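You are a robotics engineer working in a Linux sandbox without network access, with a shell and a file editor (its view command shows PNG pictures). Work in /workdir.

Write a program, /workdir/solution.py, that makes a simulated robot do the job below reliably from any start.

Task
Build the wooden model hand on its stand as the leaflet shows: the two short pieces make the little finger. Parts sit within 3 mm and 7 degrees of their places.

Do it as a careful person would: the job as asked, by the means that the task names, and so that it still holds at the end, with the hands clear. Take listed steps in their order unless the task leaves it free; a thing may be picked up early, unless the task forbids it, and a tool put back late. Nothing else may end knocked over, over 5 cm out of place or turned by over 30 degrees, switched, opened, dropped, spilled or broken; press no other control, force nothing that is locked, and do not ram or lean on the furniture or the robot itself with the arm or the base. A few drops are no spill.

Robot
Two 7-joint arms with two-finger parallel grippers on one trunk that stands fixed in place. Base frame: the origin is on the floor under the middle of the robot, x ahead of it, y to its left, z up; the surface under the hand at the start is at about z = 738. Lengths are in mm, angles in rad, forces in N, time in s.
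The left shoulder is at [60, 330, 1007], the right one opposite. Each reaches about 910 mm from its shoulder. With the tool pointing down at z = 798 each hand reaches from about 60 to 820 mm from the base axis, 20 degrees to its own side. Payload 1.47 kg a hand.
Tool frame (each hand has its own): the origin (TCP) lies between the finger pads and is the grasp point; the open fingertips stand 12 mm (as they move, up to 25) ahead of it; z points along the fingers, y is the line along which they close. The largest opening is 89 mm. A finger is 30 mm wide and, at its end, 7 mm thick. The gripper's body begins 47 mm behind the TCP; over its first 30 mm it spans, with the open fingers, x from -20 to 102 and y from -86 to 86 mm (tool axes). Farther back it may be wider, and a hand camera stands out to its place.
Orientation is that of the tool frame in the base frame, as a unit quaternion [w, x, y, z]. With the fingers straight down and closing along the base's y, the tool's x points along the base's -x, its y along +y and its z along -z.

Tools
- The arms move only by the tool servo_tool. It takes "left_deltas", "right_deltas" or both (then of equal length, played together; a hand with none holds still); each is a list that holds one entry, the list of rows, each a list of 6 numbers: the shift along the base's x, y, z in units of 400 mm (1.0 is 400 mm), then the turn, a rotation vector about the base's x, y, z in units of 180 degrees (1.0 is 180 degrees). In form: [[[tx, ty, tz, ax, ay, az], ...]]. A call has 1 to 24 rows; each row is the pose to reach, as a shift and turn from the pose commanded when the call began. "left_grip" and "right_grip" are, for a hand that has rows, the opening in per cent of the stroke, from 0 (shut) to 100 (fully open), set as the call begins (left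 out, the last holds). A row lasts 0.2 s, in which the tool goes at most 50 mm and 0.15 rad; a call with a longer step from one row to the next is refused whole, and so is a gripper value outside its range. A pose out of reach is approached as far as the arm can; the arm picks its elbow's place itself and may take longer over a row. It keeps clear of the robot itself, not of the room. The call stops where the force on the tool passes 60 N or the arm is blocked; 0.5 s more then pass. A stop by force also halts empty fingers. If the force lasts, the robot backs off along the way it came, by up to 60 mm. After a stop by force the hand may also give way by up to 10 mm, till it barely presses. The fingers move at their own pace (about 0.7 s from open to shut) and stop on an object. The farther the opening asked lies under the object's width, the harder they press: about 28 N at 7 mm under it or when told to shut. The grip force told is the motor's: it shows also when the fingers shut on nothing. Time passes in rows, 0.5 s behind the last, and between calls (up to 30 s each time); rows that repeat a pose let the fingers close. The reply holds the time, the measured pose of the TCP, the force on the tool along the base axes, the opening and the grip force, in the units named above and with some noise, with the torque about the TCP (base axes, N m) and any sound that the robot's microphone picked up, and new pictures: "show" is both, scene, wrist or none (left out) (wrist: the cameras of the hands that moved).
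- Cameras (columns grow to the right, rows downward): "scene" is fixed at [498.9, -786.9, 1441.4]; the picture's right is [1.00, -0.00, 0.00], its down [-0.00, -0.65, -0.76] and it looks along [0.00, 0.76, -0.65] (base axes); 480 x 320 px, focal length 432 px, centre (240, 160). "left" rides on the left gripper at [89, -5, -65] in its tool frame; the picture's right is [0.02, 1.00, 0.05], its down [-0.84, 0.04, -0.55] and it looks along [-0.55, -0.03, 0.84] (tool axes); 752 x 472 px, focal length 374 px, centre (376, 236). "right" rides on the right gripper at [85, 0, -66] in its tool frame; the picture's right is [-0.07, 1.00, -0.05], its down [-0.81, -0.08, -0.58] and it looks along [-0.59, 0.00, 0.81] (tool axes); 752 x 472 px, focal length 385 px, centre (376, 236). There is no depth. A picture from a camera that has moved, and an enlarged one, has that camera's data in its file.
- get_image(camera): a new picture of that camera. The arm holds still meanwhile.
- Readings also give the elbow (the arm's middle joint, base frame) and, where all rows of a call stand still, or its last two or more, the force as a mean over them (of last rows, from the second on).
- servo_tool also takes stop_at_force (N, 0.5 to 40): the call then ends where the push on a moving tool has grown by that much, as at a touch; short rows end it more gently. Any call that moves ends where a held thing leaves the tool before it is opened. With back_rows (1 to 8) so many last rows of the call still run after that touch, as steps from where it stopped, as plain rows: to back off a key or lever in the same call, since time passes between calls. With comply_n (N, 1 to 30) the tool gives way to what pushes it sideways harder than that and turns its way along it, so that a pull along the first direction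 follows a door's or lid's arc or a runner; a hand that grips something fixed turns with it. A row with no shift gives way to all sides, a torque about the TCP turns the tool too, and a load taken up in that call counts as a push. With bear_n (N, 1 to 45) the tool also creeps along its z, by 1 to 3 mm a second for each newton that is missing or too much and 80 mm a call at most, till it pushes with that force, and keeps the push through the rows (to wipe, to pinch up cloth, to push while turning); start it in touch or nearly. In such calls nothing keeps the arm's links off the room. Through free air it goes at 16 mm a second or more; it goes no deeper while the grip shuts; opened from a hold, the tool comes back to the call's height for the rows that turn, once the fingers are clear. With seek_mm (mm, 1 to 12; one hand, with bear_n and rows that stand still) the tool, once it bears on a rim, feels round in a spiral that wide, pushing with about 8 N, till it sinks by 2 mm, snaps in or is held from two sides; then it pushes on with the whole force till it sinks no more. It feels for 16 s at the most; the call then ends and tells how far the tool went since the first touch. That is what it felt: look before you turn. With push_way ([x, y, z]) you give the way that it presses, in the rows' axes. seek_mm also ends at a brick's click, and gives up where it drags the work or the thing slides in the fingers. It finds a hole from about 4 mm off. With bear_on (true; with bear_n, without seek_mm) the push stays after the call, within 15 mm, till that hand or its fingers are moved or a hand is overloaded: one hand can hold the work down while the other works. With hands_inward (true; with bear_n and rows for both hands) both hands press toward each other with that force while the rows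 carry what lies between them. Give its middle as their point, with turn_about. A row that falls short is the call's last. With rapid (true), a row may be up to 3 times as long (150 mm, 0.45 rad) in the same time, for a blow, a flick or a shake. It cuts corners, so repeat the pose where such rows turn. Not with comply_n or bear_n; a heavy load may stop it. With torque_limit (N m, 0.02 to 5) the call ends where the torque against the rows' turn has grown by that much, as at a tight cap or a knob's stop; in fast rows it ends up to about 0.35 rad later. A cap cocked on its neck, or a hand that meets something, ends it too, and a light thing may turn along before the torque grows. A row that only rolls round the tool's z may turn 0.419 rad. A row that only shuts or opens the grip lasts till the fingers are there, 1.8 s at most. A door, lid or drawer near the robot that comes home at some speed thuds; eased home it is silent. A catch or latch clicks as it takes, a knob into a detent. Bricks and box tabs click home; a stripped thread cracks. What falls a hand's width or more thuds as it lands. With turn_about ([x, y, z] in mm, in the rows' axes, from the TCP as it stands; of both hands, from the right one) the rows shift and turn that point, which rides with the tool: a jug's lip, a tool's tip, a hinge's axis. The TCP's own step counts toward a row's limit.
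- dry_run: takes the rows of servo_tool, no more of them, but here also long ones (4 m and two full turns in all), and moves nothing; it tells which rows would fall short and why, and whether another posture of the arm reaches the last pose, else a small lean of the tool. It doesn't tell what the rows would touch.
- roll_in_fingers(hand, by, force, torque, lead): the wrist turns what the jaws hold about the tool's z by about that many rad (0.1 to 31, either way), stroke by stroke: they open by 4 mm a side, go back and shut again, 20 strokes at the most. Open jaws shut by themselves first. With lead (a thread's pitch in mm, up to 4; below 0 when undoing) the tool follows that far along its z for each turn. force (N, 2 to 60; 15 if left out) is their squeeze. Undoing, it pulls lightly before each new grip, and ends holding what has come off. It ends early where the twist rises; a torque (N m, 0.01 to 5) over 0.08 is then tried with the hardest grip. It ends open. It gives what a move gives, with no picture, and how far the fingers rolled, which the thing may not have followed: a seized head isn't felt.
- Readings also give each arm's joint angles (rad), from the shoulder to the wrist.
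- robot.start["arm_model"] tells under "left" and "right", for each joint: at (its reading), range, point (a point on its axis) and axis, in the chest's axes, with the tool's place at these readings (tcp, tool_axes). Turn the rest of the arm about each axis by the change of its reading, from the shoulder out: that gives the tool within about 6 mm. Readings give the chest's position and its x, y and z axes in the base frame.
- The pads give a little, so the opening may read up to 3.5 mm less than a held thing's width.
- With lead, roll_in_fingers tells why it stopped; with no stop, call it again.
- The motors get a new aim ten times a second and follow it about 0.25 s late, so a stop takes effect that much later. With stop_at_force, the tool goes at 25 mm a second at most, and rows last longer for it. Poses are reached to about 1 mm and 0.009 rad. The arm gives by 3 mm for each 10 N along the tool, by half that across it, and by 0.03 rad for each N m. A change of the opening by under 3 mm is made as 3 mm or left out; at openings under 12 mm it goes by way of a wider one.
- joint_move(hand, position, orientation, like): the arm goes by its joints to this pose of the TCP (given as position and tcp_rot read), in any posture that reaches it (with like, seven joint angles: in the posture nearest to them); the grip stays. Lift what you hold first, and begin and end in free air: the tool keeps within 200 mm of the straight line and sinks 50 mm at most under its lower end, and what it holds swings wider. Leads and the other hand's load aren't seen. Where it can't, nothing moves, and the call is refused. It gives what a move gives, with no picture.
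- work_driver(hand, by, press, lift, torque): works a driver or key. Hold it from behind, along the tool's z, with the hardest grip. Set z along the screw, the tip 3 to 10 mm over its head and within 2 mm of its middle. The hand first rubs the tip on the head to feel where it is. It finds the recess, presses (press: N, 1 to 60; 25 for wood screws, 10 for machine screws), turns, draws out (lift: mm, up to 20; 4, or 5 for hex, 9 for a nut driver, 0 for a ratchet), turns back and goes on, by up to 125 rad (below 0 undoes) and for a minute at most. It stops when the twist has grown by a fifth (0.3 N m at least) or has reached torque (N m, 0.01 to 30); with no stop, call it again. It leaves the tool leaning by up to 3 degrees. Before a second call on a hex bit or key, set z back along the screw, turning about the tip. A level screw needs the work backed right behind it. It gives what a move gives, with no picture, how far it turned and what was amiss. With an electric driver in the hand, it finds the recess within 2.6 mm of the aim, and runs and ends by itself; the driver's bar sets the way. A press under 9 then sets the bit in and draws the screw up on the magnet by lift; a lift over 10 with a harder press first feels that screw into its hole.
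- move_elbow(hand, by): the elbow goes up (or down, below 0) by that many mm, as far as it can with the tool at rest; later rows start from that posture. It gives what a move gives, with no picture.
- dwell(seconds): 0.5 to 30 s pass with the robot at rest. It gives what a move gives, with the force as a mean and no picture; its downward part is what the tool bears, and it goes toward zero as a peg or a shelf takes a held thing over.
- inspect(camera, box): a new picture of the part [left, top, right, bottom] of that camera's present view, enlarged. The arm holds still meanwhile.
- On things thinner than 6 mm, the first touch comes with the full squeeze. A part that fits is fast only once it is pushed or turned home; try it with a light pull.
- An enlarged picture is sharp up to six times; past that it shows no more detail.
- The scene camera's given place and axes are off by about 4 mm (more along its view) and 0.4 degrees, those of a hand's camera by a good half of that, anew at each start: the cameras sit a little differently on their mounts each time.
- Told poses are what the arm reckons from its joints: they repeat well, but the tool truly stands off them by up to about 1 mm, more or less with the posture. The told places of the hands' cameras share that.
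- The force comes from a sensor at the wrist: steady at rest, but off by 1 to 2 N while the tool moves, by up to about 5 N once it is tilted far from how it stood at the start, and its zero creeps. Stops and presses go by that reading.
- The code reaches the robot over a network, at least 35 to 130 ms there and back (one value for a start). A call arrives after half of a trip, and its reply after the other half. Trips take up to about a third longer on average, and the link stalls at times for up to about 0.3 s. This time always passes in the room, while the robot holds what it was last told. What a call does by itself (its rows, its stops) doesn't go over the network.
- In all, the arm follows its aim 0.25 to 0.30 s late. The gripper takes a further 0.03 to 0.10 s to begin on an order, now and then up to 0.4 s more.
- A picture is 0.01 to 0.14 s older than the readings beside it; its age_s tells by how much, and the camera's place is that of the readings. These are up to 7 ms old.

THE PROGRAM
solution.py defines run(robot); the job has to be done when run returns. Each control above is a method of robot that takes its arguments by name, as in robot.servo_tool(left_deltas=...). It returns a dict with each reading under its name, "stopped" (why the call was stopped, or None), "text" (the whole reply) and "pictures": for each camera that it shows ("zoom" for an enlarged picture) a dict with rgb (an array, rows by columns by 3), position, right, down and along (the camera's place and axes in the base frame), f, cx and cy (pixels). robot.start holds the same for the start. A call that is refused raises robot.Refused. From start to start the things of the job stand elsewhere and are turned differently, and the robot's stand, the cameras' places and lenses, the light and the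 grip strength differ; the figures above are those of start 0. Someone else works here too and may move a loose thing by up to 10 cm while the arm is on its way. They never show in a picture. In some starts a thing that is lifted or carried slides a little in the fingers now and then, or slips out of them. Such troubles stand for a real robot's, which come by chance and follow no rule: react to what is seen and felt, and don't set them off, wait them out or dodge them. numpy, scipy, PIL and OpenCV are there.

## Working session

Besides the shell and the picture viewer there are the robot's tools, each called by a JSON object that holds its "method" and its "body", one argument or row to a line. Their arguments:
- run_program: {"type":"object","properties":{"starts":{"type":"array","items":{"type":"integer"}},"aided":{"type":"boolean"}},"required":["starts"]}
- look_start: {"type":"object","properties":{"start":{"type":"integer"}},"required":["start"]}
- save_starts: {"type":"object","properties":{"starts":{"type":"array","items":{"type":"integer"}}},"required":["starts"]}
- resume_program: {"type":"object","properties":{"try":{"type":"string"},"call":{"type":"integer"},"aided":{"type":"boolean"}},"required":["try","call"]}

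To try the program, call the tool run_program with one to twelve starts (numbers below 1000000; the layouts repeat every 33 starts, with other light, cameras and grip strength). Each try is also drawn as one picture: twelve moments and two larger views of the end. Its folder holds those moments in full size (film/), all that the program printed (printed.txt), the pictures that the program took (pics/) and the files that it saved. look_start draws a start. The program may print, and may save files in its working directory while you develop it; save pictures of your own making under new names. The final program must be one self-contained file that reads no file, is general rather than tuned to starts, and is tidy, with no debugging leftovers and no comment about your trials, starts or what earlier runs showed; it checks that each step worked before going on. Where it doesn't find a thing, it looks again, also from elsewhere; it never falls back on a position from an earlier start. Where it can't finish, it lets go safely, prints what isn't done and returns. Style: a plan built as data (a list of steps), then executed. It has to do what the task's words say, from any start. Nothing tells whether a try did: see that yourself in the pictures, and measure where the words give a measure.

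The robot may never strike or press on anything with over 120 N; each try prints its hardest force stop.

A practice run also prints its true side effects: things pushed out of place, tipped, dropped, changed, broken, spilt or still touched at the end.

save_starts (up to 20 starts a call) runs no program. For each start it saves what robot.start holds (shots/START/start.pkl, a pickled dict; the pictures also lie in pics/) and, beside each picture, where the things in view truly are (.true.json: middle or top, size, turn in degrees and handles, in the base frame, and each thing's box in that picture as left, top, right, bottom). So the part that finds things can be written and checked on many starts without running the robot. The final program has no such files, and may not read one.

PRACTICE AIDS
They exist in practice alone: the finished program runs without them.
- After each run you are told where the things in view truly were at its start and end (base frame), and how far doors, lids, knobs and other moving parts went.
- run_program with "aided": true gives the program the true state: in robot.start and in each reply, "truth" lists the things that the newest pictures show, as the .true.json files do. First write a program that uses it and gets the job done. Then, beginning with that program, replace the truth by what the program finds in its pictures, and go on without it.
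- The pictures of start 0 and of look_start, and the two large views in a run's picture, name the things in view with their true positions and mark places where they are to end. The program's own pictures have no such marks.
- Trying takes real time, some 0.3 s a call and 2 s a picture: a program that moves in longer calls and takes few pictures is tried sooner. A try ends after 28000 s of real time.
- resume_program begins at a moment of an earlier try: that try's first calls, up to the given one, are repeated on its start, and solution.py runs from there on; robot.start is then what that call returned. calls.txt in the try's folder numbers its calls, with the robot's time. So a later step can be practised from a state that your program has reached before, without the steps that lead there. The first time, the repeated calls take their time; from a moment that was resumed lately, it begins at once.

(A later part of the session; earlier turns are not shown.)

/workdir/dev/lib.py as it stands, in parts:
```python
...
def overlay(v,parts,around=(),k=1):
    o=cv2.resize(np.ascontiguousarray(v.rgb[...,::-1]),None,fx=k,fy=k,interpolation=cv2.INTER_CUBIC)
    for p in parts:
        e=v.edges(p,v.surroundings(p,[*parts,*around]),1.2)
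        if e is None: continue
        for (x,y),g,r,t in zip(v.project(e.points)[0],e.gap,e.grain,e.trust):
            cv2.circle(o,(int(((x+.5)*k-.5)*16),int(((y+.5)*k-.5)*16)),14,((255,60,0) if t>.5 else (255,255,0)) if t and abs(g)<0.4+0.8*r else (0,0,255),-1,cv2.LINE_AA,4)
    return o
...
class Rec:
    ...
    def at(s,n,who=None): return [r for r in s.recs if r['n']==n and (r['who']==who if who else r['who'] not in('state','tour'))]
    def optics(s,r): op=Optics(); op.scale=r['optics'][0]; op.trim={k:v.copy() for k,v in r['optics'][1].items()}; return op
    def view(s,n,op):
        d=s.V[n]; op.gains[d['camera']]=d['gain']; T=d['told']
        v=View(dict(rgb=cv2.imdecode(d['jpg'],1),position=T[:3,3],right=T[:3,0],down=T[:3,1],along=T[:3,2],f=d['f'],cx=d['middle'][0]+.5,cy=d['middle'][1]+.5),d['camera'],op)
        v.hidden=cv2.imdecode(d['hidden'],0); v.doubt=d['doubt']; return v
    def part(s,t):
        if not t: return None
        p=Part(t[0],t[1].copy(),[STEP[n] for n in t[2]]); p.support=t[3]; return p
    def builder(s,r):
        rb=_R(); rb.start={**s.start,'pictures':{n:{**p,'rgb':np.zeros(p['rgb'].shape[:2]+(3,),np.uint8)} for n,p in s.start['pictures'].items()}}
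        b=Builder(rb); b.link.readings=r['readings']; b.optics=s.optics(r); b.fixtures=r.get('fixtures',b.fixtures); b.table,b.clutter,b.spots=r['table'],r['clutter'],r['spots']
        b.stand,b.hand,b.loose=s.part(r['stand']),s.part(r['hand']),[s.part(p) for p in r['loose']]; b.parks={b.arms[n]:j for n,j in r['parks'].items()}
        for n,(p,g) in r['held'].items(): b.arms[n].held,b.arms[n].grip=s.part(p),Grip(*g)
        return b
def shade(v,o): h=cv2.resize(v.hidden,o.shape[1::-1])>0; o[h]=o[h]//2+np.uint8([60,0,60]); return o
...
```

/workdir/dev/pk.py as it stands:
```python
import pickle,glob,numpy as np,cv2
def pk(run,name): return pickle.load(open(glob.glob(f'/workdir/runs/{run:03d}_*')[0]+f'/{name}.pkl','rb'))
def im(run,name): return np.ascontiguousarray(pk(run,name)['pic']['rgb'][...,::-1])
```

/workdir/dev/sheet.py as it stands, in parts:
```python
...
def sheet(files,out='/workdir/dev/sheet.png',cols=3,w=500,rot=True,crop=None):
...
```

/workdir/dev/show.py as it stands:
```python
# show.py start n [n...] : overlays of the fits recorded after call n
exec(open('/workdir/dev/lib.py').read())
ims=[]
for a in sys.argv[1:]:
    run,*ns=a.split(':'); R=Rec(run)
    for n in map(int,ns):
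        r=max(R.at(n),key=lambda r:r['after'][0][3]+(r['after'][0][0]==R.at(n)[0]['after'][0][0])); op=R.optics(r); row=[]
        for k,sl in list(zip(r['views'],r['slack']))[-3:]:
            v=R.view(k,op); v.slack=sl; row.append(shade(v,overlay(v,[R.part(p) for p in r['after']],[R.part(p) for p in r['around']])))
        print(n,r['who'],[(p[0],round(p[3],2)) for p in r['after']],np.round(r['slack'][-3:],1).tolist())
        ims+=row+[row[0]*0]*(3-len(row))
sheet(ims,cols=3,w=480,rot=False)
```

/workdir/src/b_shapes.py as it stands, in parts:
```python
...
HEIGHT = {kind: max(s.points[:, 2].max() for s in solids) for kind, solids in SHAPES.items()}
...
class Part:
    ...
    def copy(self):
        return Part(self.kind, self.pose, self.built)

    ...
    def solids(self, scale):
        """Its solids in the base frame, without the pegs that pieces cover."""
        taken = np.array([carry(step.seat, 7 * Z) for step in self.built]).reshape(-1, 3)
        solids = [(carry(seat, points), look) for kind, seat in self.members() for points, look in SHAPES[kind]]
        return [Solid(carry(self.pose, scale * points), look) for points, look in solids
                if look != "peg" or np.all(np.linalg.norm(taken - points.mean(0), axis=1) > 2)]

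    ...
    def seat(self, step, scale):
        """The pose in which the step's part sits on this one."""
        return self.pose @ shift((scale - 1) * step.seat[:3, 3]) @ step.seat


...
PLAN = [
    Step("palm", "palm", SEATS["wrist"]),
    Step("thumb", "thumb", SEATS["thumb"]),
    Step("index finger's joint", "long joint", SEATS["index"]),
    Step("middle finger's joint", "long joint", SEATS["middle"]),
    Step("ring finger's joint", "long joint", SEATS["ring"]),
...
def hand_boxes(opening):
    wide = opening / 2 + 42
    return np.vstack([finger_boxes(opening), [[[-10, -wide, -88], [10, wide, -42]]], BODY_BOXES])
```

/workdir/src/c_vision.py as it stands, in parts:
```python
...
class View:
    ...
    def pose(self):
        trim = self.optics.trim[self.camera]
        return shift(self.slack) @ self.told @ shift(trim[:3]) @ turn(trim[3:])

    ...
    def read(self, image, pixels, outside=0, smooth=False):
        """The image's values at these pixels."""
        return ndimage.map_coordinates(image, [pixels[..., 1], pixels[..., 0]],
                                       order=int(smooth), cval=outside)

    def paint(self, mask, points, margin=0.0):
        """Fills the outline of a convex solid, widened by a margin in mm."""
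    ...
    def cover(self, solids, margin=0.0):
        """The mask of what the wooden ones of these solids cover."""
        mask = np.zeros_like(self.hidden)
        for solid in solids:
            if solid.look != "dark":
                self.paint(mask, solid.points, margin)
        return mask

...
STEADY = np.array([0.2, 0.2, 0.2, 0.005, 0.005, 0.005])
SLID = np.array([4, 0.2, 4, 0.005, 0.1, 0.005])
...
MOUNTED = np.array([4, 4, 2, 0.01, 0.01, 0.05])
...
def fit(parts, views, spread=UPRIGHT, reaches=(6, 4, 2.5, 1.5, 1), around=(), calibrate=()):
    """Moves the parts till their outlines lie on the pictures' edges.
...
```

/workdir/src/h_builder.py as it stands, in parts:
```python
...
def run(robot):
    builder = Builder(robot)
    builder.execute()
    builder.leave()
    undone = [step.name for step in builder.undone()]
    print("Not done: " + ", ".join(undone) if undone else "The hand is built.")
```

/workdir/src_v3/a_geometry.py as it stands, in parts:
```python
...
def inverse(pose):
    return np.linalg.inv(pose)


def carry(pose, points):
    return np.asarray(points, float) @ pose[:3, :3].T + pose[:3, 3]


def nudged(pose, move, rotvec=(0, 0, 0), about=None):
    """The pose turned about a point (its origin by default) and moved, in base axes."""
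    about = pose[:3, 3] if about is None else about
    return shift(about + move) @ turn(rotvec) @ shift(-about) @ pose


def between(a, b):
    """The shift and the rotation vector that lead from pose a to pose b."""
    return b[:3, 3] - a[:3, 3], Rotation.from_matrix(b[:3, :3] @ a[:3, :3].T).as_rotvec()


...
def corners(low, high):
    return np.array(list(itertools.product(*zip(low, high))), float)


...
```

View /workdir/dev/sheet.png

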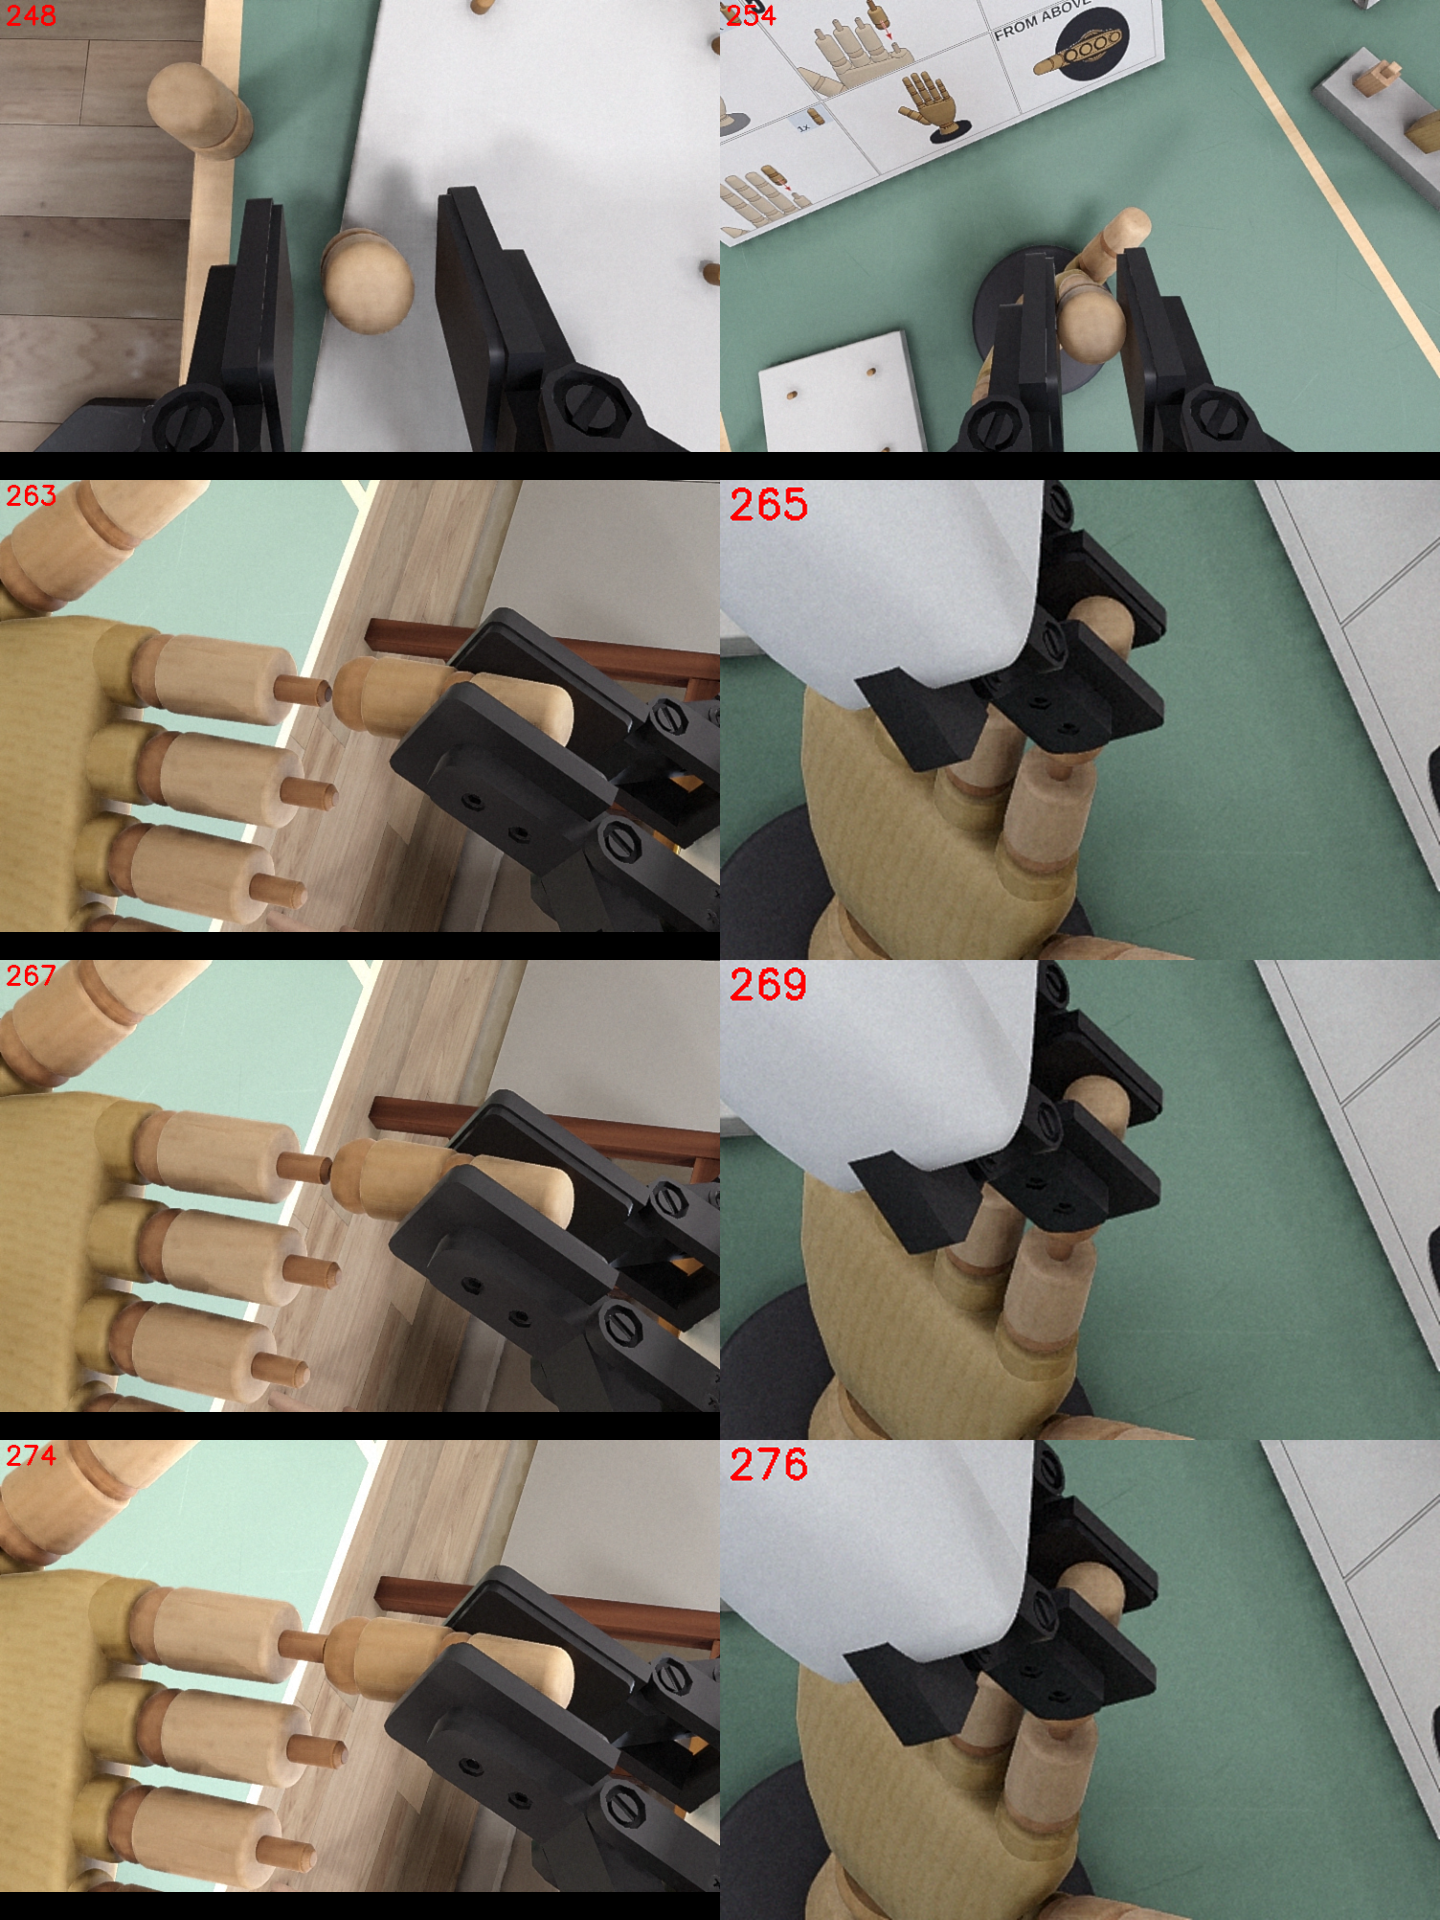

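```bash
cd /workdir && python3 dev/show.py 022_start286:76:365 022_start290:269 022_start293:112; for s in 286 287 289 290 291 292 293 294 295 296; do echo $s $(grep -h "calibrate" runs/022_start$s/printed.txt | cut -c1-250 | tail -3 | sed 's/  */ /g'); done
```

```text
76 sight [('palm', np.float64(0.75)), ('stand', np.float64(0.33))] [[0.7, 0.7, -0.9], [0.0, 0.4, 0.0], [3.4, -1.1, 0.3]]
365 sight [('long tip', np.float64(0.64)), ('palm', np.float64(0.58))] [[-0.2, -0.2, -0.0], [-0.8, 0.4, 0.2], [3.0, 0.2, 0.4]]
269 sight [('long tip', np.float64(0.82)), ('palm', np.float64(0.85))] [[-0.1, -0.1, -1.1], [0.0, 0.1, -0.0], [-0.2, -0.1, -0.0]]
112 sight [('palm', np.float64(0.8)), ('stand', np.float64(0.86))] [[-1.3, 0.9, 0.4], [-0.1, 0.3, -0.1], [-0.9, -0.3, 1.3]]
286 [51 t83 c43] calibrate_scene s stand 0.02 e-103 d[ 0. -0. 0.] r[-0. -0. -0.] palm 0.22 e-40 d[-0. -0. -0.] r[-0. 0. -0.] 1.059 [ -0.03 -1.49 -0.28 6.85 0.71 -17.33] [51 t83 c43] calibrate_scene s stand 0.03 e-100 d[-0. 0. 0.] r[ 0. 0. -0.] palm 0.05 e-84 d[0. 0. 0.] r[ 0. -0. -0.] 1.059 [-1.39 1.14 0.54 -7.31 -7.5 0.53] [51 t83 c43] calibrate_scene s stand 0.62 e64 d[ 0. -0. -0.] r[-0. -0. -0.] palm 0.12 e-63 d[-0. -0. 0.] r[-0. 0. 0.] 1.059 [-0.46 4.14 -2.7 -5.9 12.41 16.54]
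287 [33 t48 c7] calibrate lrllllrrrrr stand 0.81 e800 d[ 2.4 -0.5 -1.9] r[0. 0. 2.1] [50 t83 c11] calibrate lrllllrrrrrlllrrr stand 0.76 e1499 d[-0.7 0.1 -0.3] r[-0. 0. 0.7] [52 t91 c52] calibrate_scene s stand 0.78 e117 d[0. 0. 0.] r[ 0. -0. 0.] palm 0.55 e13 d[-0. -0. -0.] r[-0. 0. -0.] 1.026 [-4.56 2.97 -1.57 -6.01 1.97 7. ]
289 [32 t43 c7] calibrate lrllllllrrr stand 0.84 e724 d[-1.5 1.5 1.6] r[ 0. -0. 4.] [46 t74 c11] calibrate lrllllllrrrlllrr stand 0.79 e1340 d[-0.9 -0.7 0.3] r[ 0. -0. 0.9] [48 t82 c43] calibrate_scene s stand 0.83 e121 d[ 0. 0. -0.] r[ 0. -0. 0.] palm 0.77 e60 d[0. 0. 0.] r[ 0. -0. -0.] 0.986 [-1.21 -0.17 -5.5 1.46 -1.35 -3.02]
290 [34 t51 c7] calibrate lrllllllrrr stand 0.88 e1059 d[-1. 1. -2.7] r[-0. 0. 9.5] [49 t84 c11] calibrate lrllllllrrrlllrrr stand 0.83 e1934 d[ 0.8 0.4 -1.3] r[-0. 0. 2.8] [51 t92 c32] calibrate_scene s stand 0.85 e145 d[-0. 0. 0.] r[0. 0. 0.] palm 0.81 e60 d[-0. 0. -0.] r[ 0. 0. -0.] 1.076 [ 0.57 -3. 2.75 -1.6 3.14 3.47]
291 [31 t45 c7] calibrate lrlllllllll stand 0.88 e1034 d[ 1.5 0.9 -1.9] r[ 0. 0. -0.] [43 t69 c10] calibrate lrlllllllllllrrr stand 0.84 e1772 d[ 0.3 -0.2 -0.2] r[ 0. -0. 0.9] [45 t77 c34] calibrate_scene s stand 0.85 e134 d[-0. 0. -0.] r[0. 0. 0.] palm 0.00 e0 d[0. 0. 0.] r[0. 0. 0.] 1.027 [ 1.47 -3. -3.12 3.18 4.84 -0.53]
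292 [31 t46 c7] calibrate lrlllrrrrrr stand 0.87 e873 d[-0.8 0.9 0.6] r[0. 0. 9.2] [46 t80 c11] calibrate lrlllrrrrrrlllrrr stand 0.83 e1736 d[ 0. -0.1 0.5] r[0. 0. 2.9] [48 t88 c45] calibrate_scene s stand 0.77 e103 d[-0. 0. 0.] r[ 0. 0. -0.] palm 0.00 e0 d[0. 0. 0.] r[0. 0. 0.] 0.965 [ 0.58 -0.96 1.52 2.66 1.77 -0.59]
293 [32 t46 c8] calibrate lrllllllrrr stand 0.89 e958 d[1.9 1.7 0.4] r[ 0. -0. 11.5] [48 t79 c13] calibrate lrllllllrrrlllrr stand 0.85 e1683 d[-0.1 0.4 -0.5] r[-0. 0. 3.2] [84 t171 c72] calibrate_scene s stand 0.81 e120 d[ 0. 0. -0.] r[ 0. -0. 0.] palm 0.00 e0 d[0. 0. 0.] r[0. 0. 0.] 0.956 [ 0.32 0.14 -1.64 -3.93 -0.88 1.53]
294 [49 t90 c47] calibrate_scene s stand 0.04 e-35 d[ 0. -0. 0.] r[-0. -0. -0.] palm 0.00 e0 d[0. 0. 0.] r[0. 0. 0.] 0.983 [ 3.13 1.89 -0.1 -7.82 13. -0.43] [49 t90 c47] calibrate_scene s stand 0.00 e-2 d[0. 0. 0.] r[0. 0. 0.] palm 0.00 e0 d[0. 0. 0.] r[0. 0. 0.] 0.983 [0. 0. 0. 0. 0. 0.] [49 t90 c47] calibrate_scene s stand 0.00 e-2 d[0. 0. 0.] r[0. 0. 0.] palm 0.00 e0 d[0. 0. 0.] r[0. 0. 0.] 0.983 [0. 0. 0. 0. 0. 0.]
295 [46 t78 c33] calibrate_scene s stand 0.11 e-71 d[ 0. -0. -0.] r[-0. -0. 0.] palm 0.00 e0 d[0. 0. 0.] r[0. 0. 0.] 1.067 [-1.41 0.02 -0.89 1.7 -5.68 0.83] [46 t78 c33] calibrate_scene s stand 0.07 e-77 d[ 0. -0. -0.] r[-0. -0. -0.] palm 0.00 e0 d[0. 0. 0.] r[0. 0. 0.] 1.067 [ 1.9 0.23 -0.88 -0.63 6.8 -0.45] [46 t78 c33] calibrate_scene s stand 0.90 e141 d[0. 0. 0.] r[ 0. -0. -0.] palm 0.00 e0 d[0. 0. 0.] r[0. 0. 0.] 1.067 [-0.04 -1.59 4.13 6.2 0.29 1.29]
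296 [32 t48 c7] calibrate lrllllrrrrr stand 0.81 e797 d[-0.9 1.6 2. ] r[0. 0. 2.1] [46 t79 c11] calibrate lrllllrrrrrlllrr stand 0.76 e1370 d[ 0.5 -0.7 0.2] r[ 0. 0. -0.7] [48 t87 c37] calibrate_scene s stand 0.90 e139 d[-0. -0. 0.] r[-0. 0. 0.] palm 0.68 e25 d[ 0. 0. -0.] r[ 0. -0. 0.] 0.982 [ 0.17 0.86 -0.7 -0.21 -0.88 -2.52]
```

View /workdir/dev/sheet.png

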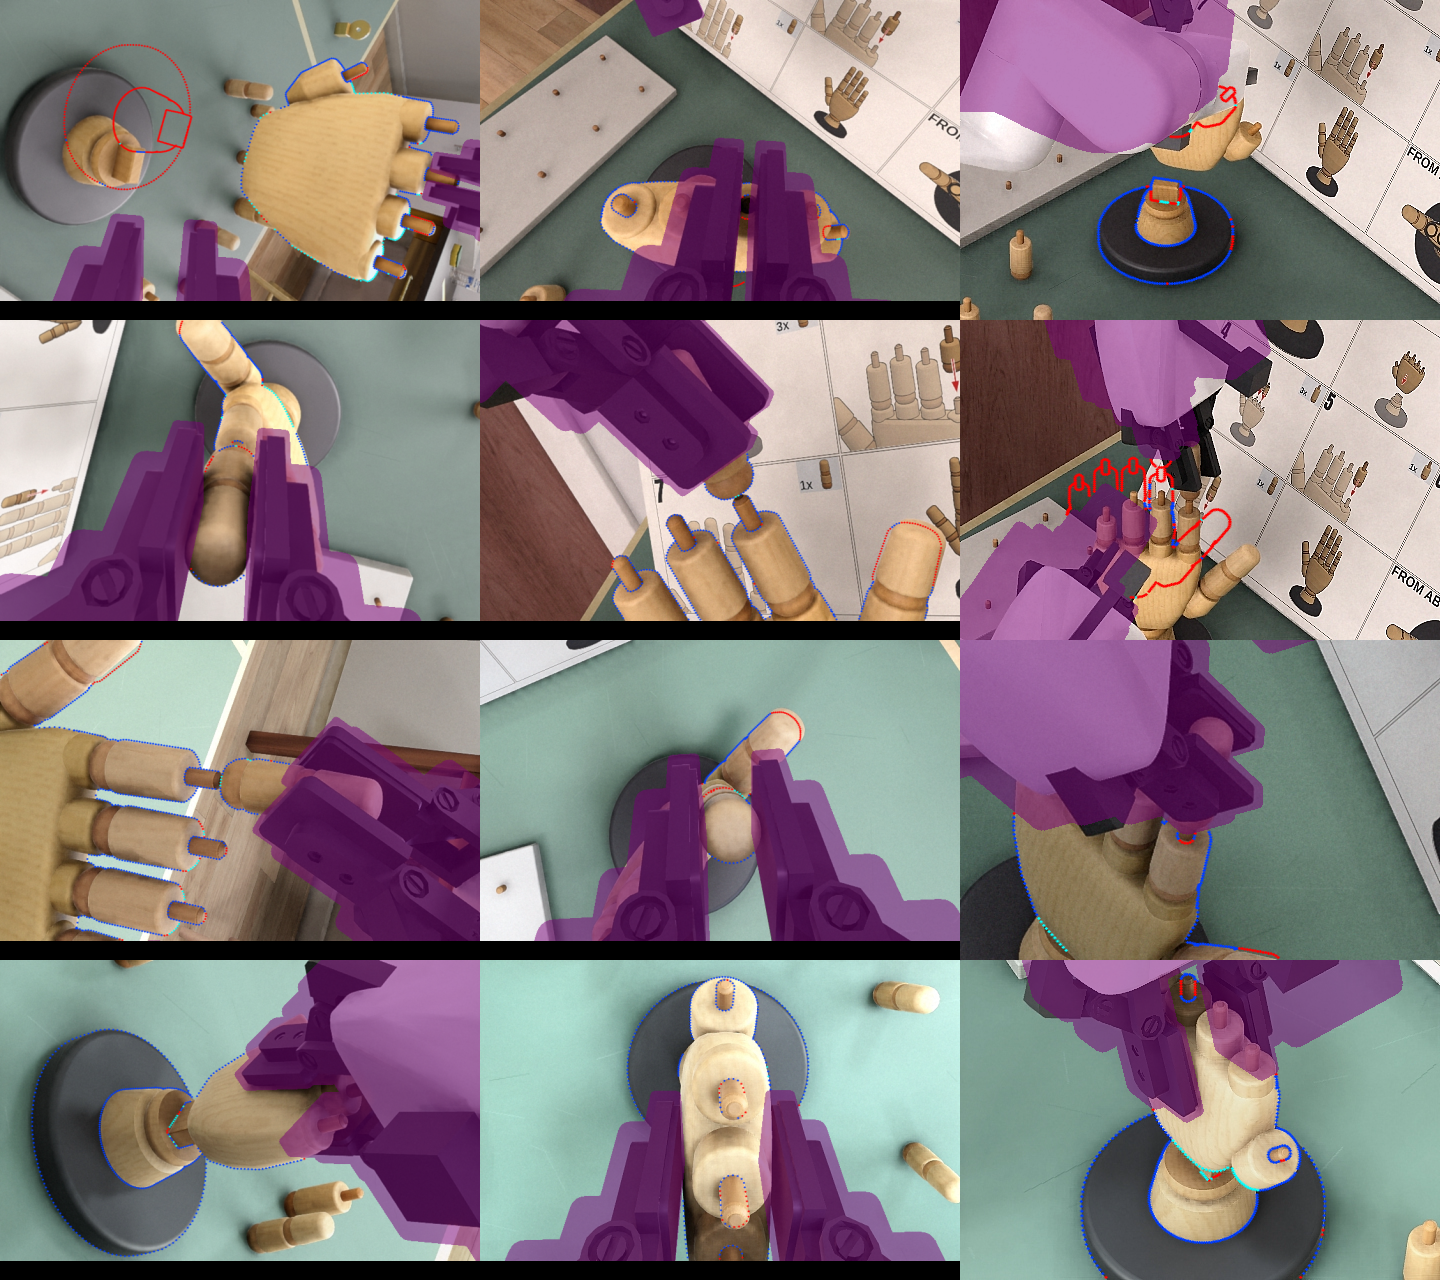

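```bash
cd /workdir && cat > dev/t13.py <<'E'
# palm sights with a looser prior
import os; os.environ['OMP_NUM_THREADS']=os.environ['OPENBLAS_NUM_THREADS']='1'
exec(open('/workdir/dev/lib.py').read()); cv2.setNumThreads(1)
for d in sys.argv[1:]:
  R=Rec(d.split('/')[-1]); seen=set(); line=[]
  for r in R.recs:
    if r['who']=='sight' and r['before'][0][0]=='palm' and r['n'] not in seen and len(r['before'])>1 and len(seen)<3:
      seen.add(r['n']); op=R.optics(r); V=[R.view(k,op) for k in r['views']]; o=[]
      for sp in (STEADY,np.array([2,1,2,.03,.05,.03])):
        P=[R.part(p) for p in r['before']]; fit(P,V,[sp,MOUNTED],r['reaches'],[R.part(p) for p in r['around']]); o.append(P)
      D=[inverse(P[1].seat(PLAN[0],op.scale))@P[0].pose for P in o]; m,rv=between(*D)
      print(d[-8:],r['n'],'%.2f>%.2f  %.2f>%.2f'%(o[0][0].support,o[1][0].support,o[0][1].support,o[1][1].support),m.round(1),np.degrees(rv).round(1),flush=True)
E
(python3 dev/t13.py runs/020_* > /tmp/a.txt & python3 dev/t13.py runs/022_* ; wait; cat /tmp/a.txt)
```

```text
start286 72 0.78>0.78  0.36>0.36 [ 0.3  0.1 -0.2] [-0.1 -0.1  0.1]
start286 76 0.75>0.75  0.33>0.33 [ 0.   0.1 -0.4] [-0. -0. -0.]
start286 111 0.84>0.84  0.44>0.44 [-0.2  0.  -0.1] [-0.   0.1 -0. ]
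start287 74 0.86>0.87  0.85>0.85 [ 0.  -0.3  0.1] [-0.3 -0.   0.1]
start287 79 0.87>0.87  0.78>0.78 [ 0.  -0.1 -0. ] [-0.2 -0.  -0. ]
start289 69 0.84>0.84  0.79>0.80 [ 0.   0.1 -0. ] [ 0.1 -0.  -0. ]
start289 74 0.85>0.85  0.78>0.78 [ 0.  0. -0.] [ 0.  -0.  -0.1]
start289 78 0.85>0.85  0.78>0.78 [ 0.  0. -0.] [ 0. -0.  0.]
start290 70 0.89>0.89  0.84>0.84 [ 0.  0. -0.] [ 0. -0. -0.]
start290 75 0.88>0.88  0.85>0.85 [-0.   0.1 -0. ] [ 0.   0.  -0.1]
start291 64 0.84>0.84  0.87>0.87 [-0.1  0.   0. ] [ 0.   0.1 -0. ]
start291 69 0.86>0.86  0.83>0.83 [-0. -0.  0.] [ 0.  0. -0.]
start292 67 0.86>0.86  0.84>0.84 [ 0.  0. -0.] [ 0. -0.  0.]
start292 72 0.87>0.87  0.80>0.80 [ 0. -0. -0.] [ 0. -0.  0.]
start293 103 0.84>0.84  0.85>0.85 [ 0.2 -0.1  0. ] [ 0.1 -0.   0.1]
start293 108 0.81>0.81  0.87>0.87 [-0.  -0.   0.1] [-0.   0.1  0. ]
start293 112 0.80>0.80  0.87>0.87 [ 0.  -0.   0.1] [-0.   0.1  0. ]
start294 66 0.59>0.60  0.84>0.84 [-0.2 -0.   0.1] [-0.   0.1 -0. ]
start294 70 0.79>0.80  0.80>0.80 [-0. -0.  0.] [0. 0. 0.]
start294 74 0.73>0.73  0.85>0.85 [ 0. -0.  0.] [-0.  -0.  -0.1]
start295 67 0.81>0.81  0.84>0.84 [ 0.  -0.2 -0. ] [-0.1  0.  -0. ]
start295 72 0.77>0.77  0.77>0.77 [-0.  -0.1 -0. ] [-0.1  0.  -0.1]
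start296 67 0.85>0.86  0.76>0.76 [0.1 0.  0. ] [ 0. -0.  0.]
start296 72 0.84>0.84  0.79>0.79 [ 0.  0. -0.] [-0.  0. -0.]
start208 72 0.84>0.84  0.83>0.83 [ 0.  -0.1  0. ] [-0. -0. -0.]
start208 77 0.86>0.87  0.83>0.84 [-0.  -0.   0.1] [0.  0.1 0. ]
start209 68 0.91>0.91  0.84>0.84 [0.1 0.  0. ] [ 0. -0. -0.]
start209 73 0.90>0.90  0.83>0.83 [0.1 0.  0. ] [ 0.  -0.1 -0. ]
start211 104 0.86>0.86  0.83>0.83 [ 0.1  0.  -0. ] [ 0.  -0.  -0.1]
start211 109 0.85>0.85  0.80>0.81 [ 0.   0.1 -0. ] [ 0.   0.  -0.1]
start212 69 0.79>0.81  0.83>0.85 [ 0.1 -0.1  0.1] [-0.3 -0.7 -0.1]
start212 74 0.79>0.79  0.82>0.82 [ 0.1 -0.   0.1] [-0.1 -0.3 -0.1]
start213 72 0.83>0.83  0.83>0.83 [ 0.  -0.1 -0. ] [-0.1 -0.   0.1]
start213 77 0.81>0.81  0.80>0.80 [-0.1 -0.   0. ] [-0.   0.1 -0. ]
start214 72 0.91>0.92  0.82>0.82 [0.  0.2 0. ] [ 0.2  0.  -0. ]
start214 77 0.92>0.93  0.76>0.77 [-0.1  0.   0. ] [ 0.1  0.1 -0.2]
start215 73 0.76>0.76  0.83>0.83 [0. 0. 0.] [ 0.  -0.1  0. ]
start215 78 0.77>0.76  0.85>0.85 [ 0. -0. -0.] [-0. -0.  0.]
start217 105 0.78>0.78  0.85>0.85 [ 0.2  0.1 -0.1] [ 0.2 -0.2  0.1]
start217 110 0.85>0.85  0.82>0.83 [ 0.2 -0.  -0. ] [ 0.  -0.1  0.2]
start218 101 0.90>0.90  0.87>0.87 [0.1 0.  0. ] [ 0.  -0.1  0. ]
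start218 106 0.92>0.92  0.83>0.83 [-0.1  0.1  0.1] [-0.  -0.1 -0. ]
start234 106 0.80>0.84  0.86>0.86 [-0.3  0.1 -0. ] [ 0.2  0.2 -0.4]
start234 111 0.81>0.82  0.85>0.85 [-0.2 -0.1 -0. ] [ 0.1  0.2 -0.3]
start243 63 0.82>0.82  0.89>0.90 [-0.1 -0.  -0. ] [-0.1 -0.3 -0.2]
start243 68 0.83>0.83  0.88>0.88 [ 0.2 -0.1  0.1] [-0.1 -0.3  0.1]
```

```bash
cd /workdir && cat dev/ed.py; cat > dev/t14.py <<'E'
# sights with the far finger unmasked: t14.py run:n:n   or  t14.py run (all)
import os; os.environ['OMP_NUM_THREADS']=os.environ['OPENBLAS_NUM_THREADS']='1'
exec(open('/workdir/dev/lib.py').read()); cv2.setNumThreads(1)
ims=[]
def unmask(R,r,V,op):
    st=[q for q in R.recs if q['who']=='state' and q['n']<=r['n']][-1]; name=next(iter(st['held']))
    if not hasattr(R,'b'): R.b=R.builder(st)
    arm=R.b.arms[name]; own=[v for v in V if v.camera==name]
    if not own: return
    T=own[0].told@inverse(arm.mount); held=R.part(r['before'][0]); w=st['held'][name][1][2]-1
    for v in V:
        y=carry(inverse(T),v.pose[:3,3])[1]; near=np.zeros_like(v.hidden); far=near.copy()
        for i,box in enumerate(hand_boxes(w)):
            v.paint(far if i<8 and np.sign(box[0,1])*y<-60 else near,carry(T,corners(*box)),1. if i<2 else 3.)
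        v.hidden&=~(far&~near&v.cover(held.solids(op.scale),4))
    return T
for a in sys.argv[1:]:
  run,*ns=a.split(':'); R=Rec(run.split('/')[-1]); rows=[]
  for n in map(int,ns) if ns else sorted({r['n'] for r in R.recs if r['who']=='sight'}):
    r=R.at(n,'sight')[0]; op=R.optics(r); V=[R.view(k,op) for k in r['views']]; A=[R.part(p) for p in r['around']]; out=[]
    if len(r['before'])<2: continue
    T=unmask(R,r,V,op)
    P0=R.part(r['before'][0]); h=HEIGHT[P0.kind]*op.scale
    for slid,swung in [(None,0),*(itertools.product((0,8,16),(0,.15,-.15,.3,-.3)) if ns else [(0,0)])]:
      P=[R.part(p) for p in r['before']]
      if slid is not None: P[0].pose=nudged(P[0].pose,-slid*Z,swung*T[:3,1],carry(T,12*Z))
      fit(P,V,[STEADY if slid is None else SLID,MOUNTED],r['reaches'],A)
      D=inverse(P0.pose)@P[0].pose
      out.append((P[0].evidence,P[0].support,D[0,3],carry(D,h*Z)[0],D[2,3],np.degrees(D[0,2]),P[1].support,P[1].evidence,*(between(r['before'][1][1],P[1].pose)[0]@P0.pose[:3,:3]),P,[v.slack for v in V]))
    if not ns: rows.append([n,r['after'][0][3],*out[0][:2],*out[1][:6]]); continue
    print(run,n,P0.kind,'  ev sup foot top dz tilt | base sup ev dxyz'); print('   steady',np.array(out[0][:-2]))
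    out.sort(key=lambda o:-o[0])
    for o in out[:3]: print('         ',np.array(o[:-2]))
    for v,s in zip(V,out[0][-1]): v.slack=s; ims.append(shade(v,overlay(v,out[0][-2],A)))
  if rows:
    q=np.array(rows); print(run[-8:],'sup old/new mean',q[:,[1,3]].mean(0),'p10',np.percentile(q[:,[1,3]],10,0),'ev',np.median(q[:,2]).round(),'slid foot rms %.2f max %.1f@%d'%(np.sqrt(np.mean(q[:,6]**2)),abs(q[:,6]).max(),q[abs(q[:,6]).argmax(),0]),'dz',q[:,8].mean().round(1),flush=True)
if ims: sheet(ims,cols=3,w=480,rot=False)
E
(python3 dev/t14.py runs/022_start{287,289,291,292,295} > /tmp/a.txt 2>&1 &  python3 dev/t14.py 022_start290:260:265:269 022_start296:341:346; wait; cat /tmp/a.txt)
```

```text
def sub(p,*pairs):
    import glob
    p=glob.glob('/workdir/src/'+p+'_*.py')[0] if len(p)==1 else p; s=open(p).read()
    for a,b in pairs:
        if isinstance(a,tuple): i=s.index(a[0]); s=s[:i]+b+s[s.index(a[1],i) if a[1] else len(s):]
        else: assert s.count(a)==1,(p,a,s.count(a)); s=s.replace(a,b)
    open(p,'w').write(s)
022_start290 260 long tip   ev sup foot top dz tilt | base sup ev dxyz
   steady [ 12.29   0.54  -0.01  -0.08   0.07  -0.08   0.84 260.83   0.94  -0.54  -0.63]
          [ 22.15   0.66  -0.79   0.56   2.41   1.46   0.84 258.79   0.39   0.19   1.99]
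          [ 19.44   0.64   0.9    0.35   1.96  -0.59   0.84 259.89   0.48   0.15   1.74]
          [ 18.82   0.61  -7.09   1.86   2.72   9.7    0.84 259.81   0.57   0.33   1.39]
022_start290 265 long tip   ev sup foot top dz tilt | base sup ev dxyz
   steady [ 53.02   0.84   0.13  -0.09   0.06  -0.23   0.84 301.3   -0.98   2.17  -1.01]
          [ 53.02   0.84   0.13  -0.09   0.06  -0.23   0.84 301.3   -0.98   2.17  -1.01]
          [ 50.74   0.82   1.42   0.09   1.68  -1.44   0.83 298.57  -0.42   1.75   0.31]
          [ 45.99   0.78   2.09   0.34   2.85  -1.89   0.84 308.54   0.02   1.47   1.38]
022_start290 269 long tip   ev sup foot top dz tilt | base sup ev dxyz
   steady [ 51.21   0.85   0.04  -0.11   0.07  -0.17   0.85 303.35   0.2   -0.52  -0.41]
          [ 51.21   0.85   0.04  -0.11   0.07  -0.17   0.85 303.35   0.2   -0.52  -0.41]
          [ 49.82   0.83   0.84   0.06   1.73  -0.85   0.83 299.81   0.55  -0.81   1.08]
          [ 49.14   0.85   0.43   0.06   1.71  -0.4    0.84 303.66   0.47  -0.71   1.16]
022_start296 341 long tip   ev sup foot top dz tilt | base sup ev dxyz
   steady [ 35.72   0.74  -0.04  -0.1    0.14  -0.07   0.89 512.85   0.16  -0.13  -1.08]
          [ 44.39   0.79  -1.73   0.51   2.48   2.66   0.89 514.71  -0.01   0.2    1.08]
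          [ 41.87   0.78  -1.62   0.47   2.4    2.49   0.89 514.29  -0.     0.19   1.01]
          [ 38.07   0.78   0.12   0.18   1.84   0.08   0.89 512.25   0.02   0.05   0.59]
022_start296 346 long tip   ev sup foot top dz tilt | base sup ev dxyz
   steady [ 42.62   0.84  -0.09  -0.09   0.01  -0.     0.9  448.6    0.2   -0.07   0.17]
          [ 42.62   0.84  -0.09  -0.09   0.01  -0.     0.9  448.6    0.2   -0.07   0.17]
          [ 42.48   0.83  -0.34   0.01   1.08   0.43   0.9  452.05  -0.02   0.29   1.35]
          [ 41.81   0.82  -0.4    0.07   1.18   0.55   0.9  450.45  -0.04   0.32   1.46]
start287 sup old/new mean [0.8 0.8] p10 [0.7  0.72] ev 38.0 slid foot rms 0.69 max 1.6@255 dz 0.8
start289 sup old/new mean [0.83 0.79] p10 [0.74 0.7 ] ev 51.0 slid foot rms 0.27 max 0.6@221 dz 0.1
start291 sup old/new mean [0.85 0.84] p10 [0.81 0.8 ] ev 55.0 slid foot rms 0.43 max 1.2@126 dz 0.2
start292 sup old/new mean [0.78 0.79] p10 [0.66 0.73] ev 58.0 slid foot rms 0.36 max 1.2@325 dz 0.8
start295 sup old/new mean [0.8  0.79] p10 [0.67 0.66] ev 37.0 slid foot rms 0.39 max 0.6@199 dz -0.5
```

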